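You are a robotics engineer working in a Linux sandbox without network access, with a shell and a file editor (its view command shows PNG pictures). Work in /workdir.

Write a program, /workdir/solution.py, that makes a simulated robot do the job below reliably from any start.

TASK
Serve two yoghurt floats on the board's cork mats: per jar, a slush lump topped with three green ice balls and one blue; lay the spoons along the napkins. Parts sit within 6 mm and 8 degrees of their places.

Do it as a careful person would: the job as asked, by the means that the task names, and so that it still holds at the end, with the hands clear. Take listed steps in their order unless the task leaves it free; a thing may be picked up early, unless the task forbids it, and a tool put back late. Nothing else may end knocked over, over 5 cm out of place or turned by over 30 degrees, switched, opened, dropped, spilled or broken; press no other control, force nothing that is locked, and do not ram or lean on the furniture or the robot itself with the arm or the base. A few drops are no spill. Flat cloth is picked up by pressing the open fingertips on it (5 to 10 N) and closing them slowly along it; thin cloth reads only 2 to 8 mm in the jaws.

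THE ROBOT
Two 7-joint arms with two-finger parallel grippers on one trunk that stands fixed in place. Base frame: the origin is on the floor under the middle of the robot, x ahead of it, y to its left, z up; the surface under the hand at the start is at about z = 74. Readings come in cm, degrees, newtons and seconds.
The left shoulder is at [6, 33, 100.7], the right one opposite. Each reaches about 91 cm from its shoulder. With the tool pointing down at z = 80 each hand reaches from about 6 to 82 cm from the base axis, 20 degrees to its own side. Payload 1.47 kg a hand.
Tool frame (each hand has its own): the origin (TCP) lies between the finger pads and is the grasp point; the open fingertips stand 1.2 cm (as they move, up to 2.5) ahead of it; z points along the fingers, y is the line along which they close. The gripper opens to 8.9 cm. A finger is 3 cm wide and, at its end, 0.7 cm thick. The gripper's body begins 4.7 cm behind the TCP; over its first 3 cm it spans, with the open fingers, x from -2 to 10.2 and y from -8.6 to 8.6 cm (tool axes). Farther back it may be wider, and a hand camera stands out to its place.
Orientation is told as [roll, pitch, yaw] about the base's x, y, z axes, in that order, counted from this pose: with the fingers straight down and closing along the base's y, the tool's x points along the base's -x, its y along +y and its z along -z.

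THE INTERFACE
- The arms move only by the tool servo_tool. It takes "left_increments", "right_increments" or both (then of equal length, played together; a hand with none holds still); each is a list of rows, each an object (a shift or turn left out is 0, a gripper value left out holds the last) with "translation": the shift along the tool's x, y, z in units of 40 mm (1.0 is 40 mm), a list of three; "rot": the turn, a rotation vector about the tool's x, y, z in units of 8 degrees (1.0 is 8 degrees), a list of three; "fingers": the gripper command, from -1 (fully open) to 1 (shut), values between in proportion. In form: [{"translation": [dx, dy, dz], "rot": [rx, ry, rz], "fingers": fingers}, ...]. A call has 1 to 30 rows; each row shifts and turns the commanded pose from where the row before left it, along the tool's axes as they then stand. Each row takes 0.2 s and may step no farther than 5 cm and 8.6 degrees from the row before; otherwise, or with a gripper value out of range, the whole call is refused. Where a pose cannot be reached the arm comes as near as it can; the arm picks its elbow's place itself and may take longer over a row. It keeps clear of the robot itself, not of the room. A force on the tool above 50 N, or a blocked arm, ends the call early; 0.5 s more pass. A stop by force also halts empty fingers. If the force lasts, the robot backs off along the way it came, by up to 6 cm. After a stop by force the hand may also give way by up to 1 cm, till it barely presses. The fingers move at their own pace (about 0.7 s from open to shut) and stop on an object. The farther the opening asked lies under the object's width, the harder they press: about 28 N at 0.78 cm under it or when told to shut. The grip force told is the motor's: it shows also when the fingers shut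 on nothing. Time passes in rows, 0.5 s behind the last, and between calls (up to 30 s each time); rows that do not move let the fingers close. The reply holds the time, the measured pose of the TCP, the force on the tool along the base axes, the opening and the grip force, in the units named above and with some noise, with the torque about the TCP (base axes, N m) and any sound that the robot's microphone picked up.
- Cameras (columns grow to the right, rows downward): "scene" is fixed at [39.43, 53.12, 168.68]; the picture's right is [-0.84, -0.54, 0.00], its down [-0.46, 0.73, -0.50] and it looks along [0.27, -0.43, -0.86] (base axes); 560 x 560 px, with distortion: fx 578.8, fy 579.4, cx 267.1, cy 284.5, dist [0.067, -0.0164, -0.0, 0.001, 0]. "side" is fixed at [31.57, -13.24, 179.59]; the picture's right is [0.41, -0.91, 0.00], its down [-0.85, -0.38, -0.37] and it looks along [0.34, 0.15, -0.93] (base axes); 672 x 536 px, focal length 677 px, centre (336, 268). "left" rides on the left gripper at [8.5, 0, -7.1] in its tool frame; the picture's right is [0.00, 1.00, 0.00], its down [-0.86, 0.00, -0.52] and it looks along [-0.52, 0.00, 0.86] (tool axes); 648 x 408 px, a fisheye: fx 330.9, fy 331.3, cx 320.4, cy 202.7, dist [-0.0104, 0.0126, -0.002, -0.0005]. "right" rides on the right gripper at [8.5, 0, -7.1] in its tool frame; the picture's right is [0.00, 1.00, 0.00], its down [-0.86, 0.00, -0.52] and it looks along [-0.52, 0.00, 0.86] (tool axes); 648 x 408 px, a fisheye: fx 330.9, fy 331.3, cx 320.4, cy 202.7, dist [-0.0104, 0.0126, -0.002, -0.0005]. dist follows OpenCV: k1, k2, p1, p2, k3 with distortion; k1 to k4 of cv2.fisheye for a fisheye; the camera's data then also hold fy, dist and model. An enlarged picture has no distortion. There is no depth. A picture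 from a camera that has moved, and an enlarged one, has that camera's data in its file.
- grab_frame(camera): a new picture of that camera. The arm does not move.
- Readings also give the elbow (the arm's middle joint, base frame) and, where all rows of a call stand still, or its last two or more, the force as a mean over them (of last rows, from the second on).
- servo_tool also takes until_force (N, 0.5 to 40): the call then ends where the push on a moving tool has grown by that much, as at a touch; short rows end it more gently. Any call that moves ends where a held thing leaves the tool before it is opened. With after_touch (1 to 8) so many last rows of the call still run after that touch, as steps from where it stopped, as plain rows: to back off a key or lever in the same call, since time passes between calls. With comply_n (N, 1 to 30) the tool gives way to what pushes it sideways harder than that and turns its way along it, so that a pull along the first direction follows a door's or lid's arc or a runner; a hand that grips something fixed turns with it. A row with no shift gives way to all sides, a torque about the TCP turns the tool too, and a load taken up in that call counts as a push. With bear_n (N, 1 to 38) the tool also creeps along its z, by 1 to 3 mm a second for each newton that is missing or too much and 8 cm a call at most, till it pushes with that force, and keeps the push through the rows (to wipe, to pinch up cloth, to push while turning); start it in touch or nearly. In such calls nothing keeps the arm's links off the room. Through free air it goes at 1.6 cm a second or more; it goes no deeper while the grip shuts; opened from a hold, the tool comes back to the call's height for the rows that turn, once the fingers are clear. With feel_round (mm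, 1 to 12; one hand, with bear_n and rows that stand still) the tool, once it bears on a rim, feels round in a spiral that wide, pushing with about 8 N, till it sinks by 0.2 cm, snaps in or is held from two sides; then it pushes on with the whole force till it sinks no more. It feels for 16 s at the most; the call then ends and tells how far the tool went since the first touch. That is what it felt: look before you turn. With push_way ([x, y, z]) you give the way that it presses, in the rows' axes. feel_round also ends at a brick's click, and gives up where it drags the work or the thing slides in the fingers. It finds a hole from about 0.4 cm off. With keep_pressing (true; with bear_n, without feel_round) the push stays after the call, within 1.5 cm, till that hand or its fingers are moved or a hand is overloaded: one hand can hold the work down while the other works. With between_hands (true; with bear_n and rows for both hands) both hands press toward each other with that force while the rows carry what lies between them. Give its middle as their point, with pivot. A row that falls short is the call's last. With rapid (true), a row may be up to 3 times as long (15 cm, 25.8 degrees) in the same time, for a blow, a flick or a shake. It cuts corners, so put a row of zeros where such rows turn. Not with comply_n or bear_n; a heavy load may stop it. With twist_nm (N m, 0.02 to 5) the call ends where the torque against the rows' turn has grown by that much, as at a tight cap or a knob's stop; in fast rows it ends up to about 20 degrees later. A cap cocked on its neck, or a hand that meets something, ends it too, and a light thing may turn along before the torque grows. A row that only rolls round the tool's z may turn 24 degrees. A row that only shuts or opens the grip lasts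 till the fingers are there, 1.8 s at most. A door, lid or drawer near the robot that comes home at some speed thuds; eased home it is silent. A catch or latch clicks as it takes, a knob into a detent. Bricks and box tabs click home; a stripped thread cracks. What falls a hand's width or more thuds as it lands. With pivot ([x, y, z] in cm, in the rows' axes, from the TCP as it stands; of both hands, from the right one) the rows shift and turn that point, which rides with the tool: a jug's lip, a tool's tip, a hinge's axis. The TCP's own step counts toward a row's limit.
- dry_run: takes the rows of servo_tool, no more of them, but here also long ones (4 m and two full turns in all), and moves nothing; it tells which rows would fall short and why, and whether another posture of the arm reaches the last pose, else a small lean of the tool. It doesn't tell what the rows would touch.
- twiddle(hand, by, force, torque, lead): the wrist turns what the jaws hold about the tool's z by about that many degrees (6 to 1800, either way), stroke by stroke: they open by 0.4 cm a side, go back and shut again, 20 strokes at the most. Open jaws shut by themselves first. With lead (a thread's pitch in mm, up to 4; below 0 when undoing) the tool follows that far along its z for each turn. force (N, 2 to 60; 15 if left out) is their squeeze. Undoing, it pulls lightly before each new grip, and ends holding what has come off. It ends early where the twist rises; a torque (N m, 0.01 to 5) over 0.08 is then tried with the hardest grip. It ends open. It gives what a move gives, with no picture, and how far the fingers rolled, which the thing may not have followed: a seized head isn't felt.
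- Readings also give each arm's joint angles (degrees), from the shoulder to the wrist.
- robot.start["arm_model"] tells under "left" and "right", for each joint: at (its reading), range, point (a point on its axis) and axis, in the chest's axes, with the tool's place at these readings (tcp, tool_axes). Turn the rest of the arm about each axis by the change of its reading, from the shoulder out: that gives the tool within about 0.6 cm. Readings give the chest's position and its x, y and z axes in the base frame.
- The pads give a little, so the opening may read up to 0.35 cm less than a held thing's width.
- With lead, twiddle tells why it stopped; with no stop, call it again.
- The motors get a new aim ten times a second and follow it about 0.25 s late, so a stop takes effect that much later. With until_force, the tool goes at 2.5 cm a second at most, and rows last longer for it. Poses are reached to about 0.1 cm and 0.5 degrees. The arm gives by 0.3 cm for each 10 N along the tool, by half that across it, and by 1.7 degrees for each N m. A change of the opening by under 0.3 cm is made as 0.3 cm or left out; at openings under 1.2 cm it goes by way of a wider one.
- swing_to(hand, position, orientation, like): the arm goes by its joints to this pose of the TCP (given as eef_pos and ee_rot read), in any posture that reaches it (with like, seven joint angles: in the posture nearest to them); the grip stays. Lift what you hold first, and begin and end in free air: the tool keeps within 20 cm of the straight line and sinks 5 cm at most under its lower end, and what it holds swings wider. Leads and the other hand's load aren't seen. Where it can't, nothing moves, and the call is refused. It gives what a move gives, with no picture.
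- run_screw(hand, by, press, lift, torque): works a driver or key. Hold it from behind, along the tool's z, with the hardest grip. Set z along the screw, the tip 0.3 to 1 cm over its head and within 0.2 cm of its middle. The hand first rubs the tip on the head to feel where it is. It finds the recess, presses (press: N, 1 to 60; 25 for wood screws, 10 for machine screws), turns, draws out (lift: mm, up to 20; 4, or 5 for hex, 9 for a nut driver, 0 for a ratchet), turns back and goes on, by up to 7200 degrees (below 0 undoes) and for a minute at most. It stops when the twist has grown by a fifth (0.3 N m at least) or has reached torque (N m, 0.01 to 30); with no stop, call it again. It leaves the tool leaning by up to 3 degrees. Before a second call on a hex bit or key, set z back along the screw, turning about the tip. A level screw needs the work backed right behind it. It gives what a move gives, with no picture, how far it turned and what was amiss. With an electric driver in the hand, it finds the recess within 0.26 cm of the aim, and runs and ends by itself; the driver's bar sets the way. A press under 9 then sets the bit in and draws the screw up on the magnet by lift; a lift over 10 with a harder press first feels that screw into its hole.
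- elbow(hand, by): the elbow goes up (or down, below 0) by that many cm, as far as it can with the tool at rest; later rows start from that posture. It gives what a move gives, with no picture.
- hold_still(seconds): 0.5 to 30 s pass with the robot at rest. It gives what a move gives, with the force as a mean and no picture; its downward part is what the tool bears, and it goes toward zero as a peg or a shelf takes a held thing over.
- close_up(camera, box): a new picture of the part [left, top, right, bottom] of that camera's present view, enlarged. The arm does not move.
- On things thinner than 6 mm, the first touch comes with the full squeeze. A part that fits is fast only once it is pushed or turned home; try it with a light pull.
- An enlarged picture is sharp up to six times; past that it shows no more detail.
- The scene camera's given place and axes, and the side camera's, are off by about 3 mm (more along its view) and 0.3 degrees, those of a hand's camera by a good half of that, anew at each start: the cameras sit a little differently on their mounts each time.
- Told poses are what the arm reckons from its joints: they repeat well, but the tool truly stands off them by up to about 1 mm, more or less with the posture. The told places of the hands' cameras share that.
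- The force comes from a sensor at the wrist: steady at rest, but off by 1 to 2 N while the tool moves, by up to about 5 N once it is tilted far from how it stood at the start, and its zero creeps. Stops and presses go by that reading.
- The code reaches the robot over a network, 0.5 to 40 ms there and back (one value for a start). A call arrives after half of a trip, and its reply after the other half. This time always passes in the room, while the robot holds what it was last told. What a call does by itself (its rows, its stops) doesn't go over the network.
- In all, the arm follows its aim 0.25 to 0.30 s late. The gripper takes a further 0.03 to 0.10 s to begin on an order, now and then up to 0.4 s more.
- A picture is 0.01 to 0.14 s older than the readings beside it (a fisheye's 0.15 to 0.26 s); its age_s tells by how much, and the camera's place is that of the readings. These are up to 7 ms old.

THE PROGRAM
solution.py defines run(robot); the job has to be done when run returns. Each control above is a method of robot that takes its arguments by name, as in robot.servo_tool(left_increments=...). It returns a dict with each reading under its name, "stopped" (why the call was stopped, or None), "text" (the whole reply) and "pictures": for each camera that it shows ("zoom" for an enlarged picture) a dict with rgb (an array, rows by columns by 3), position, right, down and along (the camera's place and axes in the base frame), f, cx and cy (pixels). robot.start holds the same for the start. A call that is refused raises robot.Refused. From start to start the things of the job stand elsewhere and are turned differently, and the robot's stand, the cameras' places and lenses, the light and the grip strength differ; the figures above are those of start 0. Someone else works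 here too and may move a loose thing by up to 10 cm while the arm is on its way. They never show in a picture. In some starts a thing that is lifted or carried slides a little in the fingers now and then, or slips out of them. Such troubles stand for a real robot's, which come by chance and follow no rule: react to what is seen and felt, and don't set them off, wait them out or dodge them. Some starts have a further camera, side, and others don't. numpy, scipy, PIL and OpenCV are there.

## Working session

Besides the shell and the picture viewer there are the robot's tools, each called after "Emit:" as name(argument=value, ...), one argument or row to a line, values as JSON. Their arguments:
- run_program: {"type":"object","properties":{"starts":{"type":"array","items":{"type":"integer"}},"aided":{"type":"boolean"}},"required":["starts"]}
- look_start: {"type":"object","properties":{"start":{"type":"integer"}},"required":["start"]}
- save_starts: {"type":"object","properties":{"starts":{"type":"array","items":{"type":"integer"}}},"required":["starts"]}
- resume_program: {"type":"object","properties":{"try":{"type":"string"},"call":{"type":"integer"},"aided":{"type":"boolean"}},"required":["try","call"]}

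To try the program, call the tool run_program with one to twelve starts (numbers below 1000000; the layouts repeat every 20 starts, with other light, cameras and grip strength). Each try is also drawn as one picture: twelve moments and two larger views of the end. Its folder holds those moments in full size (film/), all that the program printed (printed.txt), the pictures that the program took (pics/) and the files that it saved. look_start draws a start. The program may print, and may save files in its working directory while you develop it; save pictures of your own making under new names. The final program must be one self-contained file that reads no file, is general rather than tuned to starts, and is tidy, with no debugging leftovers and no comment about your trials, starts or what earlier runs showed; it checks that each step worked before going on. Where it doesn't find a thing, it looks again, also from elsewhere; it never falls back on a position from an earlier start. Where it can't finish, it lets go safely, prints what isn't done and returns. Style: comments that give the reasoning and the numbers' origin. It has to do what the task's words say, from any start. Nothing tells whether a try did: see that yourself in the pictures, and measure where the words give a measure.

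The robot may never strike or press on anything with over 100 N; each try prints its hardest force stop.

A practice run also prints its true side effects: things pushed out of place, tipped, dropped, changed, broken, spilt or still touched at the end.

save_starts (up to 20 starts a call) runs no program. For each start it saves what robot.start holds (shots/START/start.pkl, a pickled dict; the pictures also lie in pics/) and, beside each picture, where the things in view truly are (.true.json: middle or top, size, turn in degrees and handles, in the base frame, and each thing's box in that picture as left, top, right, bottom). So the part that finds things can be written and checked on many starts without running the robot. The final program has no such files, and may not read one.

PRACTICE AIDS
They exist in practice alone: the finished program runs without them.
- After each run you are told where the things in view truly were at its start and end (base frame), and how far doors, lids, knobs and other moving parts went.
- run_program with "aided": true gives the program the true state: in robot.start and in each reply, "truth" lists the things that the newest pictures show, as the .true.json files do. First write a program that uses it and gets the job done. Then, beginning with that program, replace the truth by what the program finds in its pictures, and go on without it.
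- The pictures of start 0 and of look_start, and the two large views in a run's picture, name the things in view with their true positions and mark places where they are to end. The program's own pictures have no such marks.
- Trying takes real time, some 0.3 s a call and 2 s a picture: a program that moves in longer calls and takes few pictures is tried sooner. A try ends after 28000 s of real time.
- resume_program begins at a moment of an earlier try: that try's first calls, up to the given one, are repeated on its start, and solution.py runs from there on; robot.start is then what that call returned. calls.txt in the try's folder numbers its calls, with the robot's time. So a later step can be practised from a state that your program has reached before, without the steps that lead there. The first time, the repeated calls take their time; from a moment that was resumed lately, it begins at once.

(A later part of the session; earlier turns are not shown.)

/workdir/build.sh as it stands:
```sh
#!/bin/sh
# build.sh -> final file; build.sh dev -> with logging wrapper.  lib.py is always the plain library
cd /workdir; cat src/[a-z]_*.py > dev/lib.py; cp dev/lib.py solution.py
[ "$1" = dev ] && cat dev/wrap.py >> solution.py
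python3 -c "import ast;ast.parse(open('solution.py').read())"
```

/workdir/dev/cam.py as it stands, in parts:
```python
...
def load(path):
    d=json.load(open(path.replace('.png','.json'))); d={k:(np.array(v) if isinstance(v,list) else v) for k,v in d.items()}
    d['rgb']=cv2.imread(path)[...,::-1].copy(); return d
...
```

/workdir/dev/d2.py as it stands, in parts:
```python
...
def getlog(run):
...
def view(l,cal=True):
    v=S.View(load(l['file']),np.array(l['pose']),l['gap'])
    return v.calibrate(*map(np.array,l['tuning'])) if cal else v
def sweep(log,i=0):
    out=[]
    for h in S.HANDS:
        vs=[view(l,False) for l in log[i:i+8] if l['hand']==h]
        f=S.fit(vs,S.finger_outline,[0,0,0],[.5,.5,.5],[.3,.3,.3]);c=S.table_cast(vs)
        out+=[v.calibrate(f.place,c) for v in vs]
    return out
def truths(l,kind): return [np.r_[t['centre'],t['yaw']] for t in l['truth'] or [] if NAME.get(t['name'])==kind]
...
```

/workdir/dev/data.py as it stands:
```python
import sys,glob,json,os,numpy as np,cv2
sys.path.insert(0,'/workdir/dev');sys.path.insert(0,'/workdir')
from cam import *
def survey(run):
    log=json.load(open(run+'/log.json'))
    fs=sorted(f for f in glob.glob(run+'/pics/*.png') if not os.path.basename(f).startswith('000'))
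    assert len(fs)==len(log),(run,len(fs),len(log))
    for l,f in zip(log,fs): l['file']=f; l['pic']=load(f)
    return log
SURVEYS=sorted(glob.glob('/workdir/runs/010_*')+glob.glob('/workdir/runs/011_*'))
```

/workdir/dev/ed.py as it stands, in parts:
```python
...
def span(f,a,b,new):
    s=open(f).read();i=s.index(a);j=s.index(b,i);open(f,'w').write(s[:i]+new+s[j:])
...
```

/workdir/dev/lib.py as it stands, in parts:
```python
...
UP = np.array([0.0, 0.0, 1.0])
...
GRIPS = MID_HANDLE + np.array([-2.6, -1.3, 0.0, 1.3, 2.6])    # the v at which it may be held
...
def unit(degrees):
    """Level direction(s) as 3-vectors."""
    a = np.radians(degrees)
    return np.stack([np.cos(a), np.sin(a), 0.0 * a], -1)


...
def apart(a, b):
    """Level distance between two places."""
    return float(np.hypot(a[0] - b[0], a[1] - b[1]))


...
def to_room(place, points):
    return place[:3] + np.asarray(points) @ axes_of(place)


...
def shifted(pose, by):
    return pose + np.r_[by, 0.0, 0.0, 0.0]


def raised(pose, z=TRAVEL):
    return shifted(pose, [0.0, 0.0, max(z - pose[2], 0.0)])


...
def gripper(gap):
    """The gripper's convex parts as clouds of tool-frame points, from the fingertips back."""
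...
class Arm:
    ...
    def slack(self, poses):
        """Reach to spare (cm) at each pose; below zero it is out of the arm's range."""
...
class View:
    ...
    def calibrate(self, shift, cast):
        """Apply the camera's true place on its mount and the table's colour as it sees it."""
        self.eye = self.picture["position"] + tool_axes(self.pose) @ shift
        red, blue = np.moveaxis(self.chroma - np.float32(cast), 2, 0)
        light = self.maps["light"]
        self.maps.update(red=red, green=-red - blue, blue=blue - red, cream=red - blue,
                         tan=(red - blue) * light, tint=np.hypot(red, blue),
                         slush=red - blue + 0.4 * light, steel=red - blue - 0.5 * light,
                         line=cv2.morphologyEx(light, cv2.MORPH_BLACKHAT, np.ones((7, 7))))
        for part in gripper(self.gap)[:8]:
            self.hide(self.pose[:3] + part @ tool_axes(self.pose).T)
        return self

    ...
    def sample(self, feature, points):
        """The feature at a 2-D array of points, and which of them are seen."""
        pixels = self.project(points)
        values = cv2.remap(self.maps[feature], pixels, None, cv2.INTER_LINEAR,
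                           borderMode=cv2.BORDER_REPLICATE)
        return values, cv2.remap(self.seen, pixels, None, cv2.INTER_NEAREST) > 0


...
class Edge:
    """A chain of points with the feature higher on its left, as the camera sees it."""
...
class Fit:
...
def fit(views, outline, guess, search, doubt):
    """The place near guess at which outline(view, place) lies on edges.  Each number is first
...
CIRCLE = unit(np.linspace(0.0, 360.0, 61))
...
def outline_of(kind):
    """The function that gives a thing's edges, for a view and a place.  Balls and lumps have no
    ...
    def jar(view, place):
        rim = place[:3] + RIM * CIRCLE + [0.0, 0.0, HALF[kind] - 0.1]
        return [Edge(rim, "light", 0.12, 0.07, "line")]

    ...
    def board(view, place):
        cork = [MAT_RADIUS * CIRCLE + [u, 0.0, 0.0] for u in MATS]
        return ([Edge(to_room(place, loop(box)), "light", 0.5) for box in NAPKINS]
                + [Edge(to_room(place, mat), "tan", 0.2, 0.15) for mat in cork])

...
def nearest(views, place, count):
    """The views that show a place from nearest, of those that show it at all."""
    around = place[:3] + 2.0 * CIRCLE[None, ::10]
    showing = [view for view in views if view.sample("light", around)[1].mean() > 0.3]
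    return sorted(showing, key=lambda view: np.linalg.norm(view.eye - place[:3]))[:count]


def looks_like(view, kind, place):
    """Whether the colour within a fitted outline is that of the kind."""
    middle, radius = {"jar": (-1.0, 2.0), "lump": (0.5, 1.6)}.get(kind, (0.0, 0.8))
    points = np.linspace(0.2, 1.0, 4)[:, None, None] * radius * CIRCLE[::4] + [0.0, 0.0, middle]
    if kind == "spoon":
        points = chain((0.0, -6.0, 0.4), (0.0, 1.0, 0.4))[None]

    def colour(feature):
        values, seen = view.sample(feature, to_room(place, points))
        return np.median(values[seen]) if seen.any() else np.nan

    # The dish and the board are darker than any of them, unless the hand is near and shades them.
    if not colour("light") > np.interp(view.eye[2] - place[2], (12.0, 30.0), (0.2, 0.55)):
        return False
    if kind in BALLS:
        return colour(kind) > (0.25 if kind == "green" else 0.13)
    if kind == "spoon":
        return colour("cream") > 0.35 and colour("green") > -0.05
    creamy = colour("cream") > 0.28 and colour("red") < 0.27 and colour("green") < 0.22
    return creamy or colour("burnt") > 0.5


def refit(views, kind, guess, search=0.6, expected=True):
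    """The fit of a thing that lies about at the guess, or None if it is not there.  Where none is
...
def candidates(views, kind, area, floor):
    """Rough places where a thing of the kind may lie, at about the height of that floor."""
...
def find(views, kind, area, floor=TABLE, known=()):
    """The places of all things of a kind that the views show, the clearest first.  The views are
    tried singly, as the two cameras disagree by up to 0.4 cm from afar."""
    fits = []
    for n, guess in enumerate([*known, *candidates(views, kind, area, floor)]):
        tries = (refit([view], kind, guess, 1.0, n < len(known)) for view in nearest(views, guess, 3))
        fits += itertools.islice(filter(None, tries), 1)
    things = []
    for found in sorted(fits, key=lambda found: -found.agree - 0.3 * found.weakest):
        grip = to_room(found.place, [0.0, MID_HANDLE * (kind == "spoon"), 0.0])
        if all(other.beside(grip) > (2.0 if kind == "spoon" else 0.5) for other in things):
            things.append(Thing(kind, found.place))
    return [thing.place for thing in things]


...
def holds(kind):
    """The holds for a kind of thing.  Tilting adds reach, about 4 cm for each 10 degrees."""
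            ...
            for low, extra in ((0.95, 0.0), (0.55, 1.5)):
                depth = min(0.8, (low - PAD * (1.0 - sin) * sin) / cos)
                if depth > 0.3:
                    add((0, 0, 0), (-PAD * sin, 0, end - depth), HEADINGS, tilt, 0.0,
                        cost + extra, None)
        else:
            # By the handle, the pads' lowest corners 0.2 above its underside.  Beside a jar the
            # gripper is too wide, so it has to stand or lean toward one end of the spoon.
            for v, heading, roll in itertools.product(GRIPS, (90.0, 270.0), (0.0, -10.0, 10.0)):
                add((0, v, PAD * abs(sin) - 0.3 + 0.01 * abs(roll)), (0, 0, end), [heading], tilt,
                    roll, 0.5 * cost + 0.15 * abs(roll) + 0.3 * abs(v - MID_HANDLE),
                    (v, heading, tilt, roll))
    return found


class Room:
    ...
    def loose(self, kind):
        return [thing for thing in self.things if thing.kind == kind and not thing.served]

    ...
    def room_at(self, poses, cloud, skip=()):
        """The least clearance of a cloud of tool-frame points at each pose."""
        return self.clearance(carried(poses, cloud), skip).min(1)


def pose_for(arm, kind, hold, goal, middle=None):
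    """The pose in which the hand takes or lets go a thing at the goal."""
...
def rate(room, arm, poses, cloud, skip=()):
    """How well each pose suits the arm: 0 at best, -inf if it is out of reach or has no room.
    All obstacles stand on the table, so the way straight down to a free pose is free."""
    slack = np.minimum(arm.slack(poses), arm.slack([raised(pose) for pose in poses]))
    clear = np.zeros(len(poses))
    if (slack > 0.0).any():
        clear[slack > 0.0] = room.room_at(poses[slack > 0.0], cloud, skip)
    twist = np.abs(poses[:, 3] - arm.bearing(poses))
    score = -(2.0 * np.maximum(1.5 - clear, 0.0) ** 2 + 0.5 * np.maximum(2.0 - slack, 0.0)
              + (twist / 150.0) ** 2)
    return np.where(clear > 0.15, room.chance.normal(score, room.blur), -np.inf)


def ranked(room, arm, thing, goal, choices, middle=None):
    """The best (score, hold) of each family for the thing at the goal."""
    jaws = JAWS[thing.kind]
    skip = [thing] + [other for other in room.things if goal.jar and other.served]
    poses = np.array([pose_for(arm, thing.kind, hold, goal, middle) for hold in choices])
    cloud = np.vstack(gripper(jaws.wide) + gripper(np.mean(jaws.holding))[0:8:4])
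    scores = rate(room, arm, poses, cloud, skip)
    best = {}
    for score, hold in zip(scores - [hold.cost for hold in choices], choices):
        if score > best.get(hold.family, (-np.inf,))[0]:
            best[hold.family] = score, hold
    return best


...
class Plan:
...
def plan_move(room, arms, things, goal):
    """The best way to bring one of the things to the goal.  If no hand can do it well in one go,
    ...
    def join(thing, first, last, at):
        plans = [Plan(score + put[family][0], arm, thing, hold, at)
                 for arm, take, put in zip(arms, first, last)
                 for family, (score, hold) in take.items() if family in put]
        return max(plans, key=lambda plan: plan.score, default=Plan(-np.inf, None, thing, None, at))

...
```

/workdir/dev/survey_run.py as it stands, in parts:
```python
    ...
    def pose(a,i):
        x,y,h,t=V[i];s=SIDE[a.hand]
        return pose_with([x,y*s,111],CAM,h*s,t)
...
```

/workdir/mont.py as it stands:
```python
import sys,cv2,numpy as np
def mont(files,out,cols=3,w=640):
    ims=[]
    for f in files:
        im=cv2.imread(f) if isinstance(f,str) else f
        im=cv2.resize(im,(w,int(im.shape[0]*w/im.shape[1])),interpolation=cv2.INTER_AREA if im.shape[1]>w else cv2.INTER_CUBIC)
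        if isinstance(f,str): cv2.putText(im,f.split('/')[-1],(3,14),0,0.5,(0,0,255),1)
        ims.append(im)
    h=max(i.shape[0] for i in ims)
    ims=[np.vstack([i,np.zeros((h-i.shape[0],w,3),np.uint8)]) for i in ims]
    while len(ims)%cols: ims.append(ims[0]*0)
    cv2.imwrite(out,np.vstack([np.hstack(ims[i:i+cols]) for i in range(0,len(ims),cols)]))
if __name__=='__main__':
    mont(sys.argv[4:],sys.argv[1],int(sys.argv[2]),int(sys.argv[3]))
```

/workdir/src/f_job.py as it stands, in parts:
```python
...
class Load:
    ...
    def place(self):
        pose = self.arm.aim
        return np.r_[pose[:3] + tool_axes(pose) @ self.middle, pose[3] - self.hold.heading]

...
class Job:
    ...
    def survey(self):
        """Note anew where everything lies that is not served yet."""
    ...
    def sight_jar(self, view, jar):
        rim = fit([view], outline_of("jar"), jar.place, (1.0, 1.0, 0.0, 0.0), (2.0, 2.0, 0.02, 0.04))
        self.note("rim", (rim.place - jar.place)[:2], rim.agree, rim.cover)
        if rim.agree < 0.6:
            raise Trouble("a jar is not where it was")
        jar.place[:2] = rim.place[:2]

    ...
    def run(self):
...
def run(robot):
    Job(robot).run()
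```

```bash
cd /workdir/dev && cat > p1.py <<'E'
from d2 import *
import pickle,copy
from multiprocessing import Pool
class R: pass
LAY={}
for r in sorted(glob.glob('/workdir/runs/022*')+glob.glob('/workdir/runs/037*')+glob.glob('/workdir/runs/044*')): LAY[int(r.split('start')[1])%20]=r
def job_of(k,run=None,i=0):
    f=f'/tmp/room{k}.pkl';r=R();r.start=pickle.load(open(f'/workdir/shots/{k}/start.pkl','rb'));job=S.Job(r)
    if run is None and os.path.exists(f): job.room=pickle.load(open(f,'rb'));return job
    log=getlog(run or LAY[k]);job.sweep=lambda:sweep(log,i);job.survey()
    if run is None: pickle.dump(job.room,open(f,'wb'))
    return job
def detail(room,p):
    arm=p.arm;pose=S.pose_for(arm,'spoon',p.hold,p.goal)
    cloud=np.vstack(S.gripper(2.6)+S.gripper(1)[0:8:4])
    return f"s{min(arm.slack(pose),arm.slack(S.raised(pose))):.1f}c{room.room_at(pose[None],cloud,[p.thing])[0]:.1f}"
def simulate(job,only=None):
    room,out=job.room,[]
    for sl in job.slots:
        goal=sl.goal(room.board)
        if only and sl.kind not in only:
            t=room.loose(sl.kind)[0];t.place=goal.place;t.served=True;sl.thing=t;continue
        for leg in range(3):
            t0=time.time();p=S.plan_move(room,job.arms,room.loose(sl.kind),goal)
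            if p is None: out.append(sl.kind+'FAIL');return out
            if sl.kind=='spoon' or p.score<-3 or p.goal is not goal:
                out.append(f"{sl.kind[0]}{p.arm.hand[0].upper()}{p.hold.tilt:.0f}"+(f"r{p.hold.roll:.0f}" if p.hold.roll else '')+(f"v{p.hold.family[0]:.1f}h{p.hold.heading:.0f}{detail(room,p)}" if sl.kind=='spoon' else '')+f"({p.score:.1f})"+('' if p.goal is goal else f'>>{time.time()-t0:.0f}s'))
            p.thing.place=p.goal.place.copy()
            if p.goal is goal: p.thing.served=True;sl.thing=p.thing;break
    return out
def one(k):
    job=job_of(k);return f"{k} {job.room.board[[0,1,3]].round()} "+' '.join(simulate(job,sys.argv[1:]))
if __name__=='__main__':
    for o in Pool(2).imap(one,range(20)): print(o)
E
rm -f /tmp/room*.pkl; time python3 p1.py
```

```text
0 [73.  3. 95.] lL24(-4.1) sR8v-2.7h90s14.3c1.0(-15.4)>>8s sL48v-0.1h270s11.4c1.1(-6.5) sR8v-2.7h90s14.3c1.0(-16.2)>>8s sL48v-0.1h270s19.6c1.1(-6.5)
1 [ 56.   6. 275.] sR24v-2.7h90s16.1c1.0(-1.6) sR24v-2.7h90s15.8c1.0(-1.6)
2 [ 65.   2. 182.] sR0v-2.7h90s16.8c1.0(-11.3)>>7s sL24v-2.7h90s6.3c1.0(-2.4) sR24v-2.7h90s3.1c1.0(-2.4)
3 [ 60.   4. 268.] sR24v-2.7h90s13.2c1.0(-1.6) sR24v-2.7h90s17.8c1.0(-1.6)
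4 [63. -0. -3.] sR24v-2.7h90s14.1c0.8(-2.2) sR32v-2.7h90s0.5c0.8(-3.8)
5 [ 58.   5. 270.] sR24v-2.7h90s14.3c0.8(-2.3) sR24v-2.7h90s16.6c0.8(-2.3)
6 [43.  3. 10.] sR24v-2.7h90s13.5c1.0(-1.7) sR24v-2.7h90s12.2c1.0(-1.8)
7 [ 58.  10. 270.] sR24v-2.7h90s10.8c1.0(-1.6) sR24v-2.7h90s19.4c1.0(-1.7)
8 [ 58.  -5. 270.] sR24v-2.7h90s20.2c1.0(-1.6) sR24v-2.7h90s12.2c1.0(-1.6)
9 [ 62.  -2. 263.] jL24(-4.0) jL24(-4.0) sR24v-2.7h90s14.8c0.9(-2.0) sR24v-2.7h90s16.2c0.9(-2.0)
10 [ 46.   8. 162.] sL32v-2.7h90s10.8c1.1(-2.6) sR-24v-2.7h270s3.5c1.0(-3.5)
11 [ 69.  17. 276.] sR32v-2.7h90s1.5c1.0(-2.6) sR24v-2.7h90s8.0c1.0(-1.6)
12 [ 57.   9. 271.] sR24v-2.7h90s11.8c0.9(-1.9) sR24v-2.7h90s18.7c0.9(-1.9)
13 [ 62.   4. 276.] sR24v-2.7h90s13.1c0.9(-1.9) sR24v-2.7h90s20.6c0.9(-2.0)
14 [56.  9.  0.] sR24v-2.7h90s15.1c1.0(-1.8) sR24v-2.7h90s1.1c1.0(-2.3)
15 [49.  9. -0.] sR24v-2.7h90s19.1c1.0(-1.7) sR24v-2.7h90s7.8c1.0(-1.7)
16 [ 68.  16. 100.] gR32(-4.2) gL32(-4.3) bL32(-3.7) sR0v-2.7h90s16.7c1.0(-15.4)>>10s sL48v-0.1h270s20.4c1.1(-6.5) sR8v-2.7h90s14.3c1.0(-12.1)>>9s sL-8v-5.3h270s0.9c1.1(-3.1)
17 [64. -7.  5.] sR24v-2.7h90s12.4c1.0(-2.0) sR48r-10v-2.7h90s2.4c0.3(-10.3)
18 [ 57.   6. 273.] sR24v-2.7h90s15.1c1.0(-1.6) sR24v-2.7h90s16.4c1.0(-1.6)
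19 [ 41.  -2. 191.] sR24v-2.7h90s3.9c0.9(-2.6) sR24v-2.7h90s1.3c0.9(-3.1)
real	2m53.671s
user	5m31.807s
sys	0m9.743s
```

```bash
cd /workdir && python3 - <<'E'
import sys;sys.path.insert(0,'dev');from ed import *
sub(E_,'''    score = -(2.0 * np.maximum(1.5 - clear, 0.0) ** 2 + 0.5 * np.maximum(2.0 - slack, 0.0)
              + (twist / 150.0) ** 2)
''','''    # A nearer look may yet shift a place by 0.4 cm, so less room than that costs dear.
    score = -(2.0 * np.maximum(1.5 - clear, 0.0) ** 2 + 0.5 * np.maximum(2.0 - slack, 0.0)
              + 20.0 * np.maximum(0.55 - np.minimum(clear, slack), 0.0) + (twist / 150.0) ** 2)
''')
E
./build.sh dev; cd dev; time python3 p1.py spoon | grep -E "^(0|2|4|14|16|17|19) "
```

```text
0 [73.  3. 95.] sR8v-2.7h90s14.3c1.0(-15.4)>>7s sL48v-0.1h270s11.4c1.1(-6.5) sR8v-2.7h90s14.3c1.0(-16.2)>>7s sL48v-0.1h270s19.6c1.1(-6.5)
2 [ 65.   2. 182.] sR0v-2.7h90s16.8c1.0(-11.3)>>7s sL24v-2.7h90s6.3c1.0(-2.4) sR24v-2.7h90s3.1c1.0(-2.4)
4 [63. -0. -3.] sR24v-2.7h90s14.1c0.8(-2.2) sR40v-2.7h90s1.5c0.8(-4.3)
14 [56.  9.  0.] sR24v-2.7h90s15.1c1.0(-1.8) sR24v-2.7h90s1.1c1.0(-2.3)
16 [ 68.  16. 100.] sR0v-2.7h90s16.7c1.0(-15.4)>>8s sL48v-0.1h270s20.4c1.1(-6.5) sR8v-2.7h90s14.3c1.0(-12.1)>>8s sL-8v-5.3h270s0.9c1.1(-3.1)
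17 [64. -7.  5.] sR24v-2.7h90s12.4c1.0(-2.0) sR48r-10v-2.7h90s2.4c0.3(-15.1)
19 [ 41.  -2. 191.] sR24v-2.7h90s3.9c0.9(-2.6) sR24v-2.7h90s1.3c0.9(-3.1)
real	0m30.340s
user	0m49.876s
sys	0m3.218s
```

```bash
cd /workdir/dev; cat > p2.py <<'E'
from p1 import *
k=int(sys.argv[1]);job=job_of(k);room=job.room
for sl in job.slots[:-1]:
    t=room.loose(sl.kind)[0];t.place=sl.goal(room.board).place;t.served=True;sl.thing=t
sp=room.loose('spoon')[0];goal=job.slots[-1].goal(room.board)
for arm in job.arms:
    b=S.ranked(room,arm,sp,goal,S.holds('spoon'))
    for s,h in sorted(b.values(),key=lambda x:-x[0])[:10]: print(arm.hand,round(s,1),np.array(h.family),detail(room,S.Plan(s,arm,sp,h,goal)))
E
python3 p2.py 17
```

```text
right -11.4 [ -2.72  90.    48.   -10.  ] s2.4c0.3
right -11.8 [ -1.42  90.    48.   -10.  ] s2.4c0.3
right -11.8 [ -4.02  90.    48.   -10.  ] s2.4c0.3
right -12.2 [ -5.32  90.    48.   -10.  ] s2.3c0.3
```

```bash
cd /workdir && python3 - <<'E'
import sys;sys.path.insert(0,'dev');from ed import *
sub(E_,"itertools.product(GRIPS, (90.0, 270.0), (0.0, -10.0, 10.0)):","itertools.product(GRIPS, (90.0, 270.0), np.arange(-10.0, 11.0, 5.0)):")
E
./build.sh dev; cd dev; python3 p2.py 17; python3 p2.py 4 | head -4;  python3 p2.py 19 | head -3; python3 - <<'E'
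from p1 import *
j=job_of(17);a=j.arms[1];print(a.span,a.wrist_back,a.wrist_side,a.shoulder)
E
```

```text
left -5.9 [ -0.12 270.    48.     5.  ] s1.1c0.6
right -11.4 [ -2.72  90.    48.   -10.  ] s2.4c0.3
right -11.8 [ -1.42  90.    48.   -10.  ] s2.4c0.3
right -11.8 [ -4.02  90.    48.   -10.  ] s2.4c0.3
right -12.2 [ -5.32  90.    48.   -10.  ] s2.3c0.3
right -12.8 [-2.72 90.   48.   -5.  ] s0.2c0.6
right -12.9 [-1.42 90.   48.   -5.  ] s0.2c0.6
right -13.6 [-0.12 90.   48.   -5.  ] s0.2c0.6
right -14.0 [-4.02 90.   48.   -5.  ] s0.1c0.6
right -15.8 [-5.32 90.   48.   -5.  ] s0.1c0.6
right -15.8 [-2.72 90.   40.   -5.  ] s0.0c0.6
left -7.9 [ -0.12 270.    48.     5.  ] s1.6c0.5
right -2.8 [-2.72 90.   40.    0.  ] s1.5c0.8
right -3.0 [-4.02 90.   32.    0.  ] s0.8c0.8
right -3.1 [-4.02 90.   40.    0.  ] s1.8c0.8
left -1.3 [-2.72 90.   24.    0.  ] s2.3c0.9
left -1.4 [-4.02 90.   16.    0.  ] s4.0c0.9
left -1.6 [-5.32 90.    8.    0.  ] s6.0c0.9
64.87263662124764 24.681136000000002 7.604456832498791 [  5.99 -33.01 100.69]
```

```bash
cd /workdir && python3 - <<'E'
import sys;sys.path.insert(0,'dev');from ed import *
sub(E_,"    scores = rate(room, arm, poses, cloud, skip)\n","    scores = rate(room, arm, shifted(poses, 0.1 * UP), cloud, skip)       # the tips may touch down\n")
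E
./build.sh dev; cd dev; time python3 p1.py spoon
```

```text
0 [73.  3. 95.] sR8v-2.7h90s14.3c1.0(-14.2)>>12s sL48v-0.1h270s11.4c1.1(-5.8) sR8v-2.7h90s14.3c1.0(-15.0)>>12s sL48v-0.1h270s19.6c1.1(-5.8)
1 [ 56.   6. 275.] sR24v-2.7h90s16.1c1.0(-1.5) sR24v-2.7h90s15.8c1.0(-1.5)
2 [ 65.   2. 182.] sR0v-2.7h90s16.8c1.0(-10.1)>>10s sL16v-4.0h90s5.3c1.0(-1.7) sR24v-2.7h90s3.1c1.0(-2.3)
3 [ 60.   4. 268.] sR24v-2.7h90s13.2c1.0(-1.6) sR24v-2.7h90s17.8c1.0(-1.6)
4 [63. -0. -3.] sR24v-2.7h90s14.1c0.8(-1.6) sR40v-2.7h90s1.5c0.8(-3.3)
5 [ 58.   5. 270.] sR24v-2.7h90s14.3c0.8(-1.6) sR24v-2.7h90s16.6c0.8(-1.6)
6 [43.  3. 10.] sR24v-2.7h90s13.5c1.0(-1.7) sR24v-2.7h90s12.2c1.0(-1.8)
7 [ 58.  10. 270.] sR24v-2.7h90s10.8c1.0(-1.6) sR24v-2.7h90s19.4c1.0(-1.7)
8 [ 58.  -5. 270.] sR24v-2.7h90s20.2c1.0(-1.6) sR24v-2.7h90s12.2c1.0(-1.6)
9 [ 62.  -2. 263.] sR24v-2.7h90s14.8c0.9(-1.6) sR24v-2.7h90s16.2c0.9(-1.6)
10 [ 46.   8. 162.] sL32v-2.7h90s10.8c1.1(-2.3) sL40v-2.7h90s4.1c1.1(-3.3)
11 [ 69.  17. 276.] sR32v-2.7h90s1.5c1.0(-2.1) sR24v-2.7h90s8.0c1.0(-1.5)
12 [ 57.   9. 271.] sR24v-2.7h90s11.8c0.9(-1.6) sR24v-2.7h90s18.7c0.9(-1.6)
13 [ 62.   4. 276.] sR24v-2.7h90s13.1c0.9(-1.6) sR24v-2.7h90s20.6c0.9(-1.6)
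14 [56.  9.  0.] sR24v-2.7h90s15.1c1.0(-1.6) sR32v-2.7h90s2.5c1.0(-2.0)
15 [49.  9. -0.] sR24v-2.7h90s19.1c1.0(-1.6) sR24v-2.7h90s7.8c1.0(-1.7)
16 [ 68.  16. 100.] sR0v-2.7h90s16.7c1.0(-14.2)>>14s sL48v-0.1h270s20.4c1.1(-5.8) sR8v-2.7h90s14.3c1.0(-10.8)>>14s sL-8v-5.3h270s0.9c1.1(-2.4)
17 [64. -7.  5.] sR24v-2.7h90s12.4c1.0(-1.8) sR40r-10v-2.7h90s2.3c0.1(-7.6)
18 [ 57.   6. 273.] sR24v-2.7h90s15.1c1.0(-1.6) sR24v-2.7h90s16.4c1.0(-1.6)
19 [ 41.  -2. 191.] sR24v-2.7h90s3.9c0.9(-2.2) sR24v-2.7h90s1.3c0.9(-2.8)
real	0m48.878s
user	1m9.795s
sys	0m4.674s
```

```bash
cd /workdir && python3 - <<'E'
import sys;sys.path.insert(0,'dev');from ed import *
sub(E_,"    scores = rate(room, arm, shifted(poses, 0.1 * UP), cloud, skip)       # the tips may touch down\n",
"""    give = 0.1 if middle is None else 0.3         # the fingertips may just touch down beside it
    scores = rate(room, arm, shifted(poses, give * UP), cloud, skip)
""")
E
./build.sh dev; for s in 337 505; do echo == $s; grep -B2 -A1 "blue is not where" runs/044_start$s/notes.txt | cut -c1-160|head -24; done; for s in 442 484; do echo == $s; grep -B3 "jar is not where" runs/044_start$s/notes.txt | cut -c1-160; done; cat dev/show.py
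```

```text
== 337
[61 t713] stock [-0.02 -0.14] [-1.51  1.26] [1.15 1.59] [-1.43 -1.4 ] off 0.14 0.24 0.26 0.33 []
[61 t713] plan blue ball in jar 1 left [ 33.9  -27.82  75.2   -0.04] None 300.0 0.0 -0.0
TROUBLE the blue is not where it was
[62 t724] clear 8.9 8.9 
--
[74 t796] stock [-0.    0.03] off 0.03 []
[74 t796] plan blue ball in jar 1 left [ 33.85 -27.82  75.2   -0.04] None 300.0 0.0 -0.0
TROUBLE the blue is not where it was
[75 t808] clear 8.9 8.9 
--
[87 t879] stock [-0.03  0.02] off 0.04 []
[87 t879] plan blue ball in jar 1 left [ 33.87 -27.81  75.2   -0.06] None 270.0 0.0 1.2
TROUBLE the blue is not where it was
[88 t891] clear 8.9 8.9 
--
[100 t964] stock [-0.03 -0.08] off 0.08 []
[100 t964] plan blue ball in jar 1 left [ 33.89 -27.83  75.2   -0.04] None 255.0 8.0 4.02
TROUBLE the blue is not where it was
[101 t976] clear 8.9 8.9 
== 505
[41 t406] stock [-0.11  0.03] [1.41 1.41] [ 1.58 -1.27] [-1.28  1.49] off 0.11 0.27 0.35 0.27 []
[41 t406] plan blue ball in jar 1 left [ 35.61 -27.28  75.2   -0.06] None 300.0 0.0 -0.0
TROUBLE the blue is not where it was
[42 t412] clear 8.87 8.87 
--
[54 t467] stock [-0.07 -0.02] off 0.07 []
[54 t467] plan blue ball in jar 1 left [ 35.59 -27.32  75.2   -0.04] None 300.0 0.0 -0.0
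TROUBLE the blue is not where it was
[55 t472] clear 8.87 8.87 
== 442
[13 t97] check jar 1 [  -0.     -0.01   -0.01 -181.93] 0.0
[13 t97] plan jar 2 left [74.39 24.47 78.6   0.  ] 0.0 0.0 0.0 -0.41
[14 t102] board [ 0.01  0.03  0.   -0.08] 0.99 0.73
TROUBLE the jar is not where it was
--
[51 t472] took [46.05 -8.87 75.2  -0.  ] [0.01 0.   1.7 ] 2.3 0.1
[52 t480] inhand [0.01 0.   1.7 ] -0.1 0.9
[52 t480] rim [-0.03 -0.11] 0.58 1.0
TROUBLE a jar is not where it was
--
[68 t620] stock [-0.01 -0.25] [ 1.43 -1.4 ] [-1.25 -1.68] [0.75 1.26] off 0.25 0.27 0.42 0.43 []
[68 t642] stroke [ 51.42   0.   -16.  ] [1.47 0.2  0.14] -0.18 0.2 0.8 [-0.2 -0.6  0.2]
[69 t648] rim [-0.16 -0.03] 0.58 1.0
TROUBLE a jar is not where it was
== 484
[133 t1683] board [-0.07 -0.05 -0.01 -0.19] 0.91 0.52
[133 t1683] check jar 2 [0.08 0.02 0.03 2.96] 0.0
[134 t1688] rim [-0.09  0.04] 0.57 1.0
TROUBLE a jar is not where it was
"""show.py RUN:i,j,k ... : whole pictures (1-based note index) side by side"""
from d2 import *
ims=[]
for a in sys.argv[1:]:
    run,ks=a.split(':');log=getlog(run)
    for k in ks.split(','):
        l=log[int(k)-1];im=cv2.imread(l['file']);im=cv2.resize(im,(486,306))
        cv2.putText(im,f"{run[-4:]} {k} {l['by'][1][:9]}",(3,14),0,.5,(0,0,255),1);ims.append(im)
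        print(run,k,l['by'][1:3],np.round(l['pose']),[(t['name'][:5],t['centre'],t['yaw'],t['tilt']) for t in l['truth'] if os.environ.get('K','spoon') in t['name']])
while len(ims)%3: ims.append(ims[0]*0)
cv2.imwrite('/tmp/a.png',np.vstack([np.hstack(ims[i:i+3]) for i in range(0,len(ims),3)]))
```

```bash
cd /workdir/dev && K=blue python3 show.py 044_start337:62,75,101 044_start505:42 044_start442:15,52,69 044_start484:134 | cut -c1-230
```

```text
044_start337 62 ['look_past_jars', 'take'] [ 34. -28.  90. -60.   0.  -0.] [('blue ', [78.9, -22.0, 75.2], -140.0, 0), ('blue ', [33.9, -27.9, 75.2], 107.0, 0)]
044_start337 75 ['look_past_jars', 'take'] [ 34. -28.  90. -60.  -0.   0.] [('blue ', [78.9, -22.0, 75.2], -140.0, 0), ('blue ', [33.9, -27.9, 75.2], 107.0, 0)]
044_start337 101 ['look_past_jars', 'take'] [  34.  -28.   90. -105.    8.   -0.] [('blue ', [78.9, -22.0, 75.2], -140.0, 0), ('blue ', [33.9, -27.9, 75.2], 107.0, 0)]
044_start505 42 ['look_past_jars', 'take'] [ 36. -27.  90. -60.   0.   0.] [('blue ', [58.3, -38.3, 75.2], -29.0, 0), ('blue ', [35.7, -27.1, 75.2], -95.0, 0)]
044_start442 15 ['overlook', 'take'] [68. 24. 88. -0. 16. -0.] [('blue ', [44.3, -4.3, 75.2], 120.0, 0), ('blue ', [62.8, -11.1, 75.2], 61.0, 0)]
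044_start442 52 ['overlook', 'put_in_jar'] [ 70.   4.  90. -15.  16.  -0.] [('blue ', [44.3, -4.3, 75.2], 120.0, 0), ('blue ', [62.8, -11.1, 75.2], 61.0, 0)]
044_start442 69 ['overlook', 'look_into'] [70. -0. 90. 22. 16.  0.] [('blue ', [44.3, -4.3, 75.2], 120.0, 0), ('blue ', [62.8, -11.1, 75.2], 61.0, 0)]
044_start484 134 ['overlook', 'look_into'] [61. -1. 90.  0. 16.  0.] [('blue ', [68.8, -1.8, 82.4], 64.0, 8), ('blue ', [53.0, -1.1, 82.4], 29.0, 13)]
```

View /tmp/a.png

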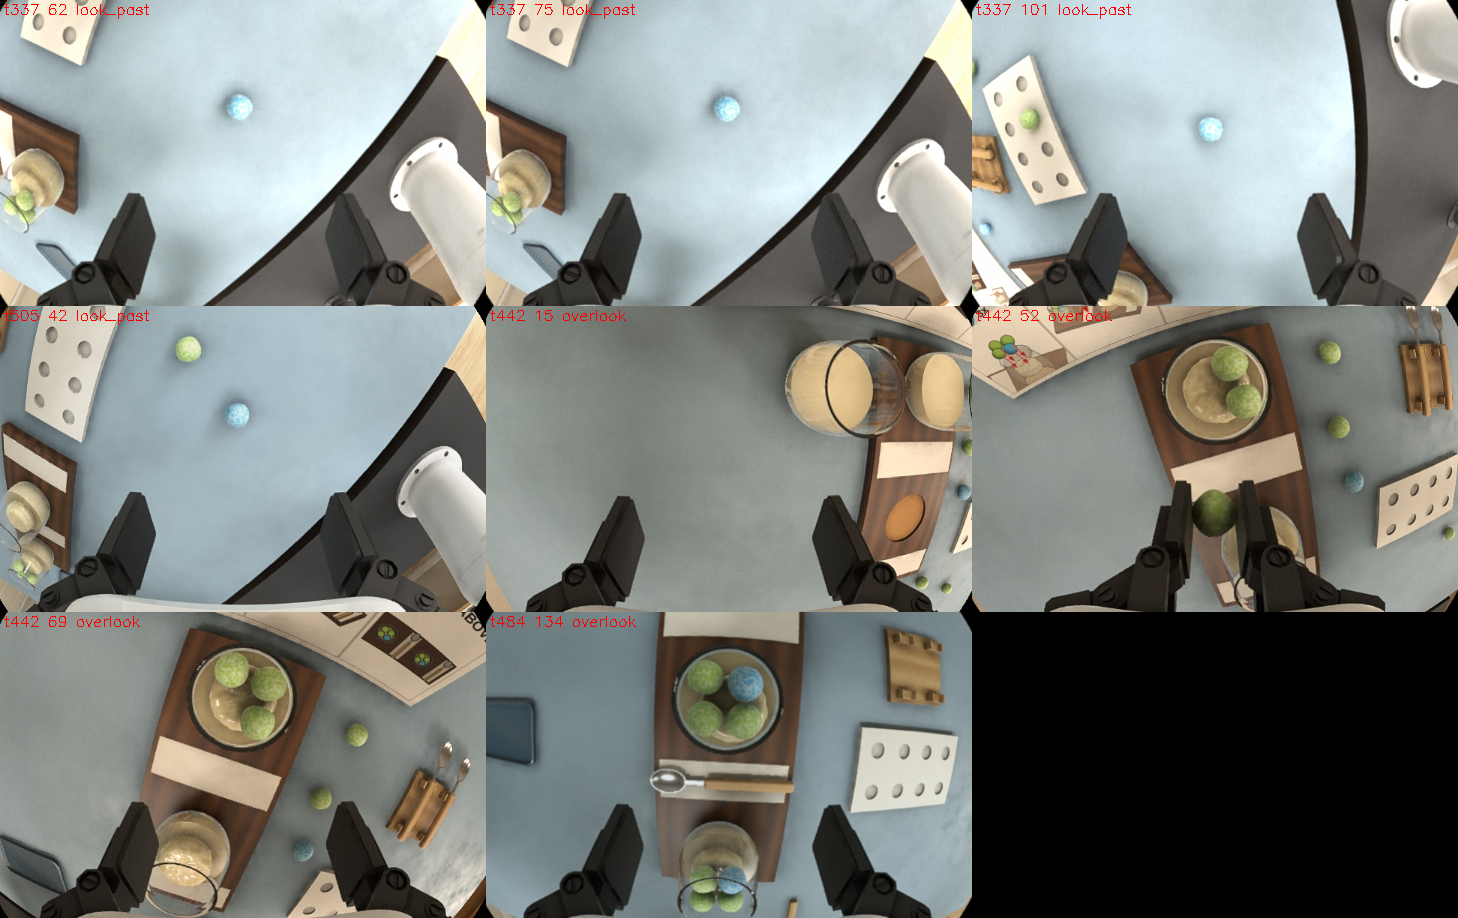

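```bash
cd /workdir/dev && cat > b1.py <<'E'
from d2 import *
from multiprocessing import Pool
def one(run):
    log=getlog(run);out=[]
    for n,l in enumerate(log):
        if 'take' not in l['by'] or not l['tuning']: continue
        for kind in ('blue',):
            for t in truths(l,kind):
                if t[2]>77 or S.apart(t,l['pose'])>1.5: continue
                v=view(l);g=np.r_[t[:3],0]
                f=S.fit([v],S.outline_of(kind),g,(.6,.6,0,0),(1,1,.2,.04))
                pts=S.to_room(g,np.linspace(.2,1,4)[:,None,None]*.8*S.CIRCLE[::4]);ring=S.to_room(g,np.linspace(1.8,2.4,4)[:,None,None]*S.CIRCLE[::4])
                c=[np.median(v.sample(k,p)[0]) for p in (pts,ring) for k in ('blue','light','burnt')]
                out.append((f.agree,*c,S.apart(f.place,t),l['pose'][2],int(run.split('start')[1]),n+1))
    return out
if __name__=='__main__':
    R=np.array(sum(Pool(2).map(one,sorted(glob.glob('/workdir/runs/037*')+glob.glob('/workdir/runs/044*'))),[]))
    print(len(R));print(R[np.argsort(R[:,0])][:12]);print(R[np.argsort(R[:,1])][:14]);print(np.median(R,0))
E
python3 b1.py; cat ../runs/03[7]*/notes.txt ../runs/044*/notes.txt ../runs/02[56]*/notes.txt| grep " rim " | awk '{print $(NF-1)}' | sort -n | awk '{a[NR]=$1}END{print NR; for(i=1;i<=20;i++)printf "%s ",a[i]; print a[int(NR*.05)],a[int(NR*.25)],a[int(NR/2)]}'
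```

```text
102
[[  0.33   0.11   1.57   1.     0.01   1.36   0.     0.22  90.23 337.    62.  ]
 [  0.42   0.14   1.55   1.     0.     1.34   0.     0.21  90.1  337.    75.  ]
 [  0.45  -0.     1.62   1.     0.01   1.43   0.     0.14  90.04 337.    88.  ]
 [  0.45   0.2    1.17   0.     0.01   1.04   0.     0.11  90.06 400.    45.  ]
 [  0.5    0.23   0.98   0.     0.02   0.83   0.     0.21  89.94 590.    94.  ]
 [  0.53   0.21   1.29   0.     0.02   0.85   0.     0.12  80.42 295.    71.  ]
 [  0.55   0.16   1.36   0.     0.01   1.07   0.     0.1   90.   400.    64.  ]
 [  0.57   0.01   1.62   1.     0.01   1.4    0.     0.13  89.83 337.   101.  ]
 [  0.57   0.22   0.91   0.     0.01   0.9    0.     0.08  80.58 568.    80.  ]
 [  0.57   0.23   1.07   0.     0.01   1.03   0.     0.08  80.62 148.    69.  ]
 [  0.58   0.21   0.75   0.     0.01   1.     0.     0.12  80.37 400.    46.  ]
 [  0.58   0.21   0.9    0.     0.02   0.79   0.     0.16  90.01 590.   132.  ]]
[[  0.45  -0.     1.62   1.     0.01   1.43   0.     0.14  90.04 337.    88.  ]
 [  0.57   0.01   1.62   1.     0.01   1.4    0.     0.13  89.83 337.   101.  ]
 [  0.33   0.11   1.57   1.     0.01   1.36   0.     0.22  90.23 337.    62.  ]
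 [  0.72   0.12   1.42   0.     0.03   1.11   0.     0.07  89.94 505.    42.  ]
 [  0.68   0.12   1.35   0.     0.03   1.06   0.     0.11  89.96 505.    55.  ]
 [  0.42   0.14   1.55   1.     0.     1.34   0.     0.21  90.1  337.    75.  ]
 [  0.55   0.16   1.36   0.     0.01   1.07   0.     0.1   90.   400.    64.  ]
 [  0.65   0.18   1.25   0.     0.01   1.13   0.     0.24  90.   169.    93.  ]
 [  0.7    0.18   1.21   0.     0.01   1.09   0.     0.23  90.02 169.    79.  ]
 [  0.7    0.18   1.11   0.     0.01   0.96   0.     0.19  90.12 337.   136.  ]
 [  0.7    0.19   1.33   0.     0.02   1.02   0.     0.16  89.86 379.   121.  ]
 [  0.65   0.2    1.21   0.     0.01   0.97   0.     0.03  80.44 400.    65.  ]
 [  0.45   0.2    1.17   0.     0.01   1.04   0.     0.11  90.06 400.    45.  ]
 [  0.67   0.2    1.11   0.    -0.     0.92   0.     0.05  89.92 526.    75.  ]]
[  0.7    0.23   1.06   0.     0.01   0.97   0.     0.1   89.86 400.    73.  ]
1158
0.57 0.58 0.58 0.6 0.6 0.6 0.62 0.62 0.62 0.62 0.62 0.62 0.62 0.62 0.62 0.63 0.63 0.63 0.63 0.63 0.67 0.93 0.97
```

```bash
cd /workdir && python3 - <<'E'
import sys;sys.path.insert(0,'dev');from ed import *
sub(C,'''        self.maps.update(red=red, green=-red - blue, blue=blue - red, cream=red - blue,
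''','''        faded = 0.2 * np.clip((self.rgb[..., 2] - 215.0) / 40.0, 0.0, 1.0)    # blue clips first
        self.maps.update(red=red, green=-red - blue, blue=blue - red + faded, cream=red - blue,
''')
E
./build.sh dev; cd dev; python3 b1.py | awk 'NR<8||(NR>13&&NR<19)'; cat > b2.py <<'E'
from d2 import *
from multiprocessing import Pool
def rim(R,form,rough,step=.12,feat='light'):
    return lambda v,p:[S.Edge(p[:3]+R*S.CIRCLE+[0,0,4.5],feat,step,rough,form)]
V=[rim(3.2,'line',.07),rim(3.2,'line',.1),rim(3.25,'line',.07),rim(3.2,'line',.07,.3,'log'),rim(3.2,'line',.07,.15,'log'),rim(3.2,'line',.1,.15,'log')]
def one(run):
    log=getlog(run);out=[]
    for n,l in list(enumerate(log))[::3]:
        if not({'look_into','put_in_jar'}&set(l['by'][:3])) or not l['tuning']: continue
        v=view(l);v.maps['log']=np.log(v.maps['light']+.05);t=min(truths(l,'jar'),key=lambda t:S.apart(t,v.eye),default=None)
        if t is None or S.apart(t,v.eye)>1: continue
        row=[]
        for o in V:
            f=S.fit([v],o,np.r_[t[:2]+.2,t[2],0],(1,1,0,0),(2,2,.02,.04));g=S.fit([v],o,np.r_[t[:2]+2.2*S.unit(n*40.)[:2],t[2],0],(1,1,0,0),(2,2,.02,.04))
            row.append([f.agree,*(f.place-t)[:2],g.agree*(S.apart(g.place,t)>.4)])
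        out.append(row)
    return np.array(out)
if __name__=='__main__':
    runs=sorted(glob.glob('/workdir/runs/037*')[::2]+glob.glob('/workdir/runs/044*'))
    P=Pool(2).map(one,runs);R=np.concatenate(P);print(R.shape)
    e=np.hypot(R[...,1],R[...,2])
    print(np.c_[R[...,0].min(0),np.percentile(R[...,0],5,0),np.median(R[...,0],0),np.sqrt((e**2).mean(0)),np.percentile(e,98,0),R[...,3].max(0)])
    print(e[R[:,0,0]<.7].mean(0),e[R[:,0,0]>=.7].mean(0))
E
python3 b2.py
```

```text
102
[[  0.5    0.23   0.98   0.     0.02   0.83   0.     0.21  89.94 590.    94.  ]
 [  0.58   0.21   0.9    0.     0.02   0.79   0.     0.16  90.01 590.   132.  ]
 [  0.6    0.27   0.7    0.     0.01   0.84   0.     0.11  80.45 590.   133.  ]
 [  0.6    0.25   1.01   0.     0.05   0.77   0.     0.13  80.42 505.    69.  ]
 [  0.62   0.22   0.77   0.     0.01   0.82   0.     0.08  80.68 316.    80.  ]
 [  0.63   0.29   1.29   0.     0.02   0.85   0.     0.1   80.42 295.    71.  ]
[[  0.75   0.15   1.35   0.     0.03   1.06   0.     0.11  89.96 505.    55.  ]
 [  0.72   0.18   1.11   0.     0.01   0.96   0.     0.19  90.12 337.   136.  ]
 [  0.95   0.19   1.62   1.     0.06   1.43   0.     0.17  90.04 337.    88.  ]
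 [  1.     0.19   1.62   1.     0.05   1.4    0.     0.17  89.83 337.   101.  ]
 [  0.58   0.21   0.9    0.     0.02   0.79   0.     0.16  90.01 590.   132.  ]
(318, 6, 4)
[[0.58 0.68 0.97 0.13 0.26 0.52]
 [0.83 0.95 0.98 0.11 0.25 0.58]
 [0.48 0.52 0.58 0.17 0.32 0.48]
 [0.65 0.9  0.98 0.12 0.25 0.5 ]
 [0.67 0.88 0.98 0.12 0.26 0.52]
 [0.83 0.95 0.98 0.11 0.24 0.6 ]]
[0.18 0.14 0.23 0.16 0.17 0.13] [0.11 0.09 0.15 0.1  0.1  0.09]
```

```bash
cd /workdir && python3 - <<'E'
import sys;sys.path.insert(0,'dev');from ed import *
sub(C,"(self.rgb[..., 2] - 215.0) / 40.0","(self.rgb[..., 2] - 205.0) / 50.0")
sub(D,'''return [Edge(rim, "light", 0.12, 0.07, "line")]''','''return [Edge(rim, "light", 0.12, 0.1, "line")]''')
sub(D,'''(0.25 if kind == "green" else 0.13)''','''(0.25 if kind == "green" else 0.12)''')
sub(F,"        if rim.agree < 0.6:\n","        if rim.agree < 0.65:      # a rim reads 0.8 or more, a wrong fit under 0.6\n")
E
./build.sh dev; cd dev; cat > f1.py <<'E'
"""survey check on all saved first sweeps: counts and errors against truth"""
from p1 import *
def one(run):
    s=int(run.split('start')[1])
    try: log=getlog(run)
    except Exception as e: return f'{run[-13:]} nolog'
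    r=R();r.start=pickle.load(open(f'/workdir/shots/{s%20}/start.pkl','rb'));job=S.Job(r);job.sweep=lambda:sweep(log);job.survey();out=[]
    for k in S.KINDS:
        T=list({tuple(t) for l in log[:8] for t in truths(l,k)});P=[t.place for t in job.room.things if t.kind==k]
        e=[min(np.linalg.norm(p[:3]-t[:3]) for t in T) for p in P]
        if len(P)!=(6 if k=='green' else 2) or max(e)>.55: out.append(f'{k} n{len(P)}/{len(T)} {np.array(e)}')
    if job.room.rest is None: out.append('norest')
    return out and f'{run[-13:]} '+' '.join(out)
if __name__=='__main__':
    runs=sum((sorted(glob.glob(f'/workdir/runs/{a}*')) for a in sys.argv[1:]),[])
    for o in Pool(2).imap(one,runs):
        if o: print(o)
    print(len(runs),'done')
E
time python3 f1.py 022 037 044
```

```text
/037_start400 spoon n2/2 [1.52 0.15]
32 done
real	3m11.054s
user	6m0.924s
sys	0m14.991s
```

```bash
cd /workdir/dev; python3 - <<'E'
from p1 import *
run='/workdir/runs/037_start400';log=getlog(run);r=R();r.start=pickle.load(open(f'/workdir/shots/0/start.pkl','rb'));job=S.Job(r);job.sweep=lambda:sweep(log);job.survey()
print([t.place for t in job.room.loose('spoon')],job.room.rest,{tuple(map(float,t)) for l in log[:8] for t in truths(l,'spoon')})
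vs=sweep(log)
for g in S.candidates(vs,'spoon',job.room.area,74.):
    if S.apart(g,(76,-21))<5:
        print(g,[f and (f.place,round(f.agree,2),round(f.weakest,2)) for f in (S.refit([v],'spoon',g,1.,False) for v in S.nearest(vs,g,3))])
E
```

```text
[array([ 77.25, -19.85,  75.3 , 263.52]), array([ 76.35, -23.79,  76.1 , 263.21])] [ 74.19 -20.71  74.8  262.72] {(76.9, -18.6, 76.1, -97.0), (76.2, -23.8, 76.1, -97.0)}
[ 76.46 -23.78  76.1  264.  ] [(array([ 76.35, -23.79,  75.8 , 263.21]), np.float64(0.76), np.float64(0.7)), (array([ 76.16, -23.72,  76.12, 263.08]), np.float64(0.94), np.float64(0.73)), (array([ 76.34, -24.07,  76.06, 263.74]), np.float64(0.9), np.float64(0.67))]
[ 76.96 -18.53  76.1  264.  ] [(array([ 76.95, -18.52,  76.01, 263.26]), np.float64(0.93), np.float64(0.7)), (array([ 76.8 , -18.61,  76.03, 263.79]), np.float64(0.6), np.float64(0.57)), (array([ 77.  , -18.86,  76.06, 263.51]), np.float64(0.92), np.float64(0.67))]
[ 73.54 -23.47  76.1   84.  ] [None, None, (array([ 72.6 , -23.49,  76.23,  83.71]), np.float64(0.71), np.float64(0.2))]
[ 78.96 -24.03  76.1  264.  ] [None, None, None]
[ 74.04 -18.22  76.1   84.  ] [None, None, None]
[ 79.46 -18.78  76.1  264.  ] [None, None, None]
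[ 73.96 -23.53  76.1  264.  ] [None, None, None]
[ 76.04 -23.72  76.1   84.  ] [None, None, None]
[ 76.54 -18.47  76.1   84.  ] [None, None, None]
[ 74.46 -18.28  76.1  264.  ] [None, None, None]
[ 79.04 -18.72  76.1   84.  ] [None, None, None]
[ 78.54 -23.97  76.1   84.  ] [None, None, None]
[ 76.96 -18.78  74.5  264.  ] [(array([ 77.05, -18.61,  75.5 , 263.22]), np.float64(0.92), np.float64(0.63)), (array([ 76.88, -18.31,  75.47, 263.76]), np.float64(0.59), np.float64(0.56)), (array([ 77.54, -17.57,  74.22, 262.71]), np.float64(0.71), np.float64(0.1))]
[ 74.04 -18.47  74.5   84.  ] [None, None, None]
[ 79.46 -19.03  74.5  264.  ] [None, None, (array([ 77.25, -19.85,  74.96, 263.52]), np.float64(0.98), np.float64(0.9))]
[ 76.54 -18.72  74.5   84.  ] [None, None, None]
```

```bash
cd /workdir && python3 - <<'E'
import sys;sys.path.insert(0,'dev');from ed import *
span(D,"    fits = []\n    for n, guess in enumerate([*known","        grip = to_room(found.place",'''    fits = []
    for n, guess in enumerate([*known, *candidates(views, kind, area, floor)]):
        for farther, view in enumerate(nearest(views, guess, 3)):
            found = refit([view], kind, guess, 1.0, n < len(known))
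            if found:         # a slanting view also fits at a wrong height, so it counts less
                fits.append((found.agree + 0.3 * found.weakest - 0.2 * farther, found))
                break
    things = []
    for _, found in sorted(fits, key=lambda item: -item[0]):
''')
E
./build.sh dev; cd dev; python3 f1.py 037_start4 044_start5; cat x_flip.py; for s in 169 463 632 442 590; do tail -2 ../runs/044_start$s/calls.txt | head -1 | cut -c1-100; done
```

```text
7 done

def run(robot):
  try:
    job=DevJob(robot);job.slots=job.slots[-2:] if ONLY else job.slots
    job.run()
  except Exception: print('CRASH', traceback.format_exc()[-500:])
  json.dump(LOG, open('log.json', 'w'))
ONLY=1
1706 2615.6 s servo_tool
1594 2430.9 s servo_tool
1590 2451.2 s servo_tool
1428 2322.2 s servo_tool
1415 2131.3 s servo_tool
```

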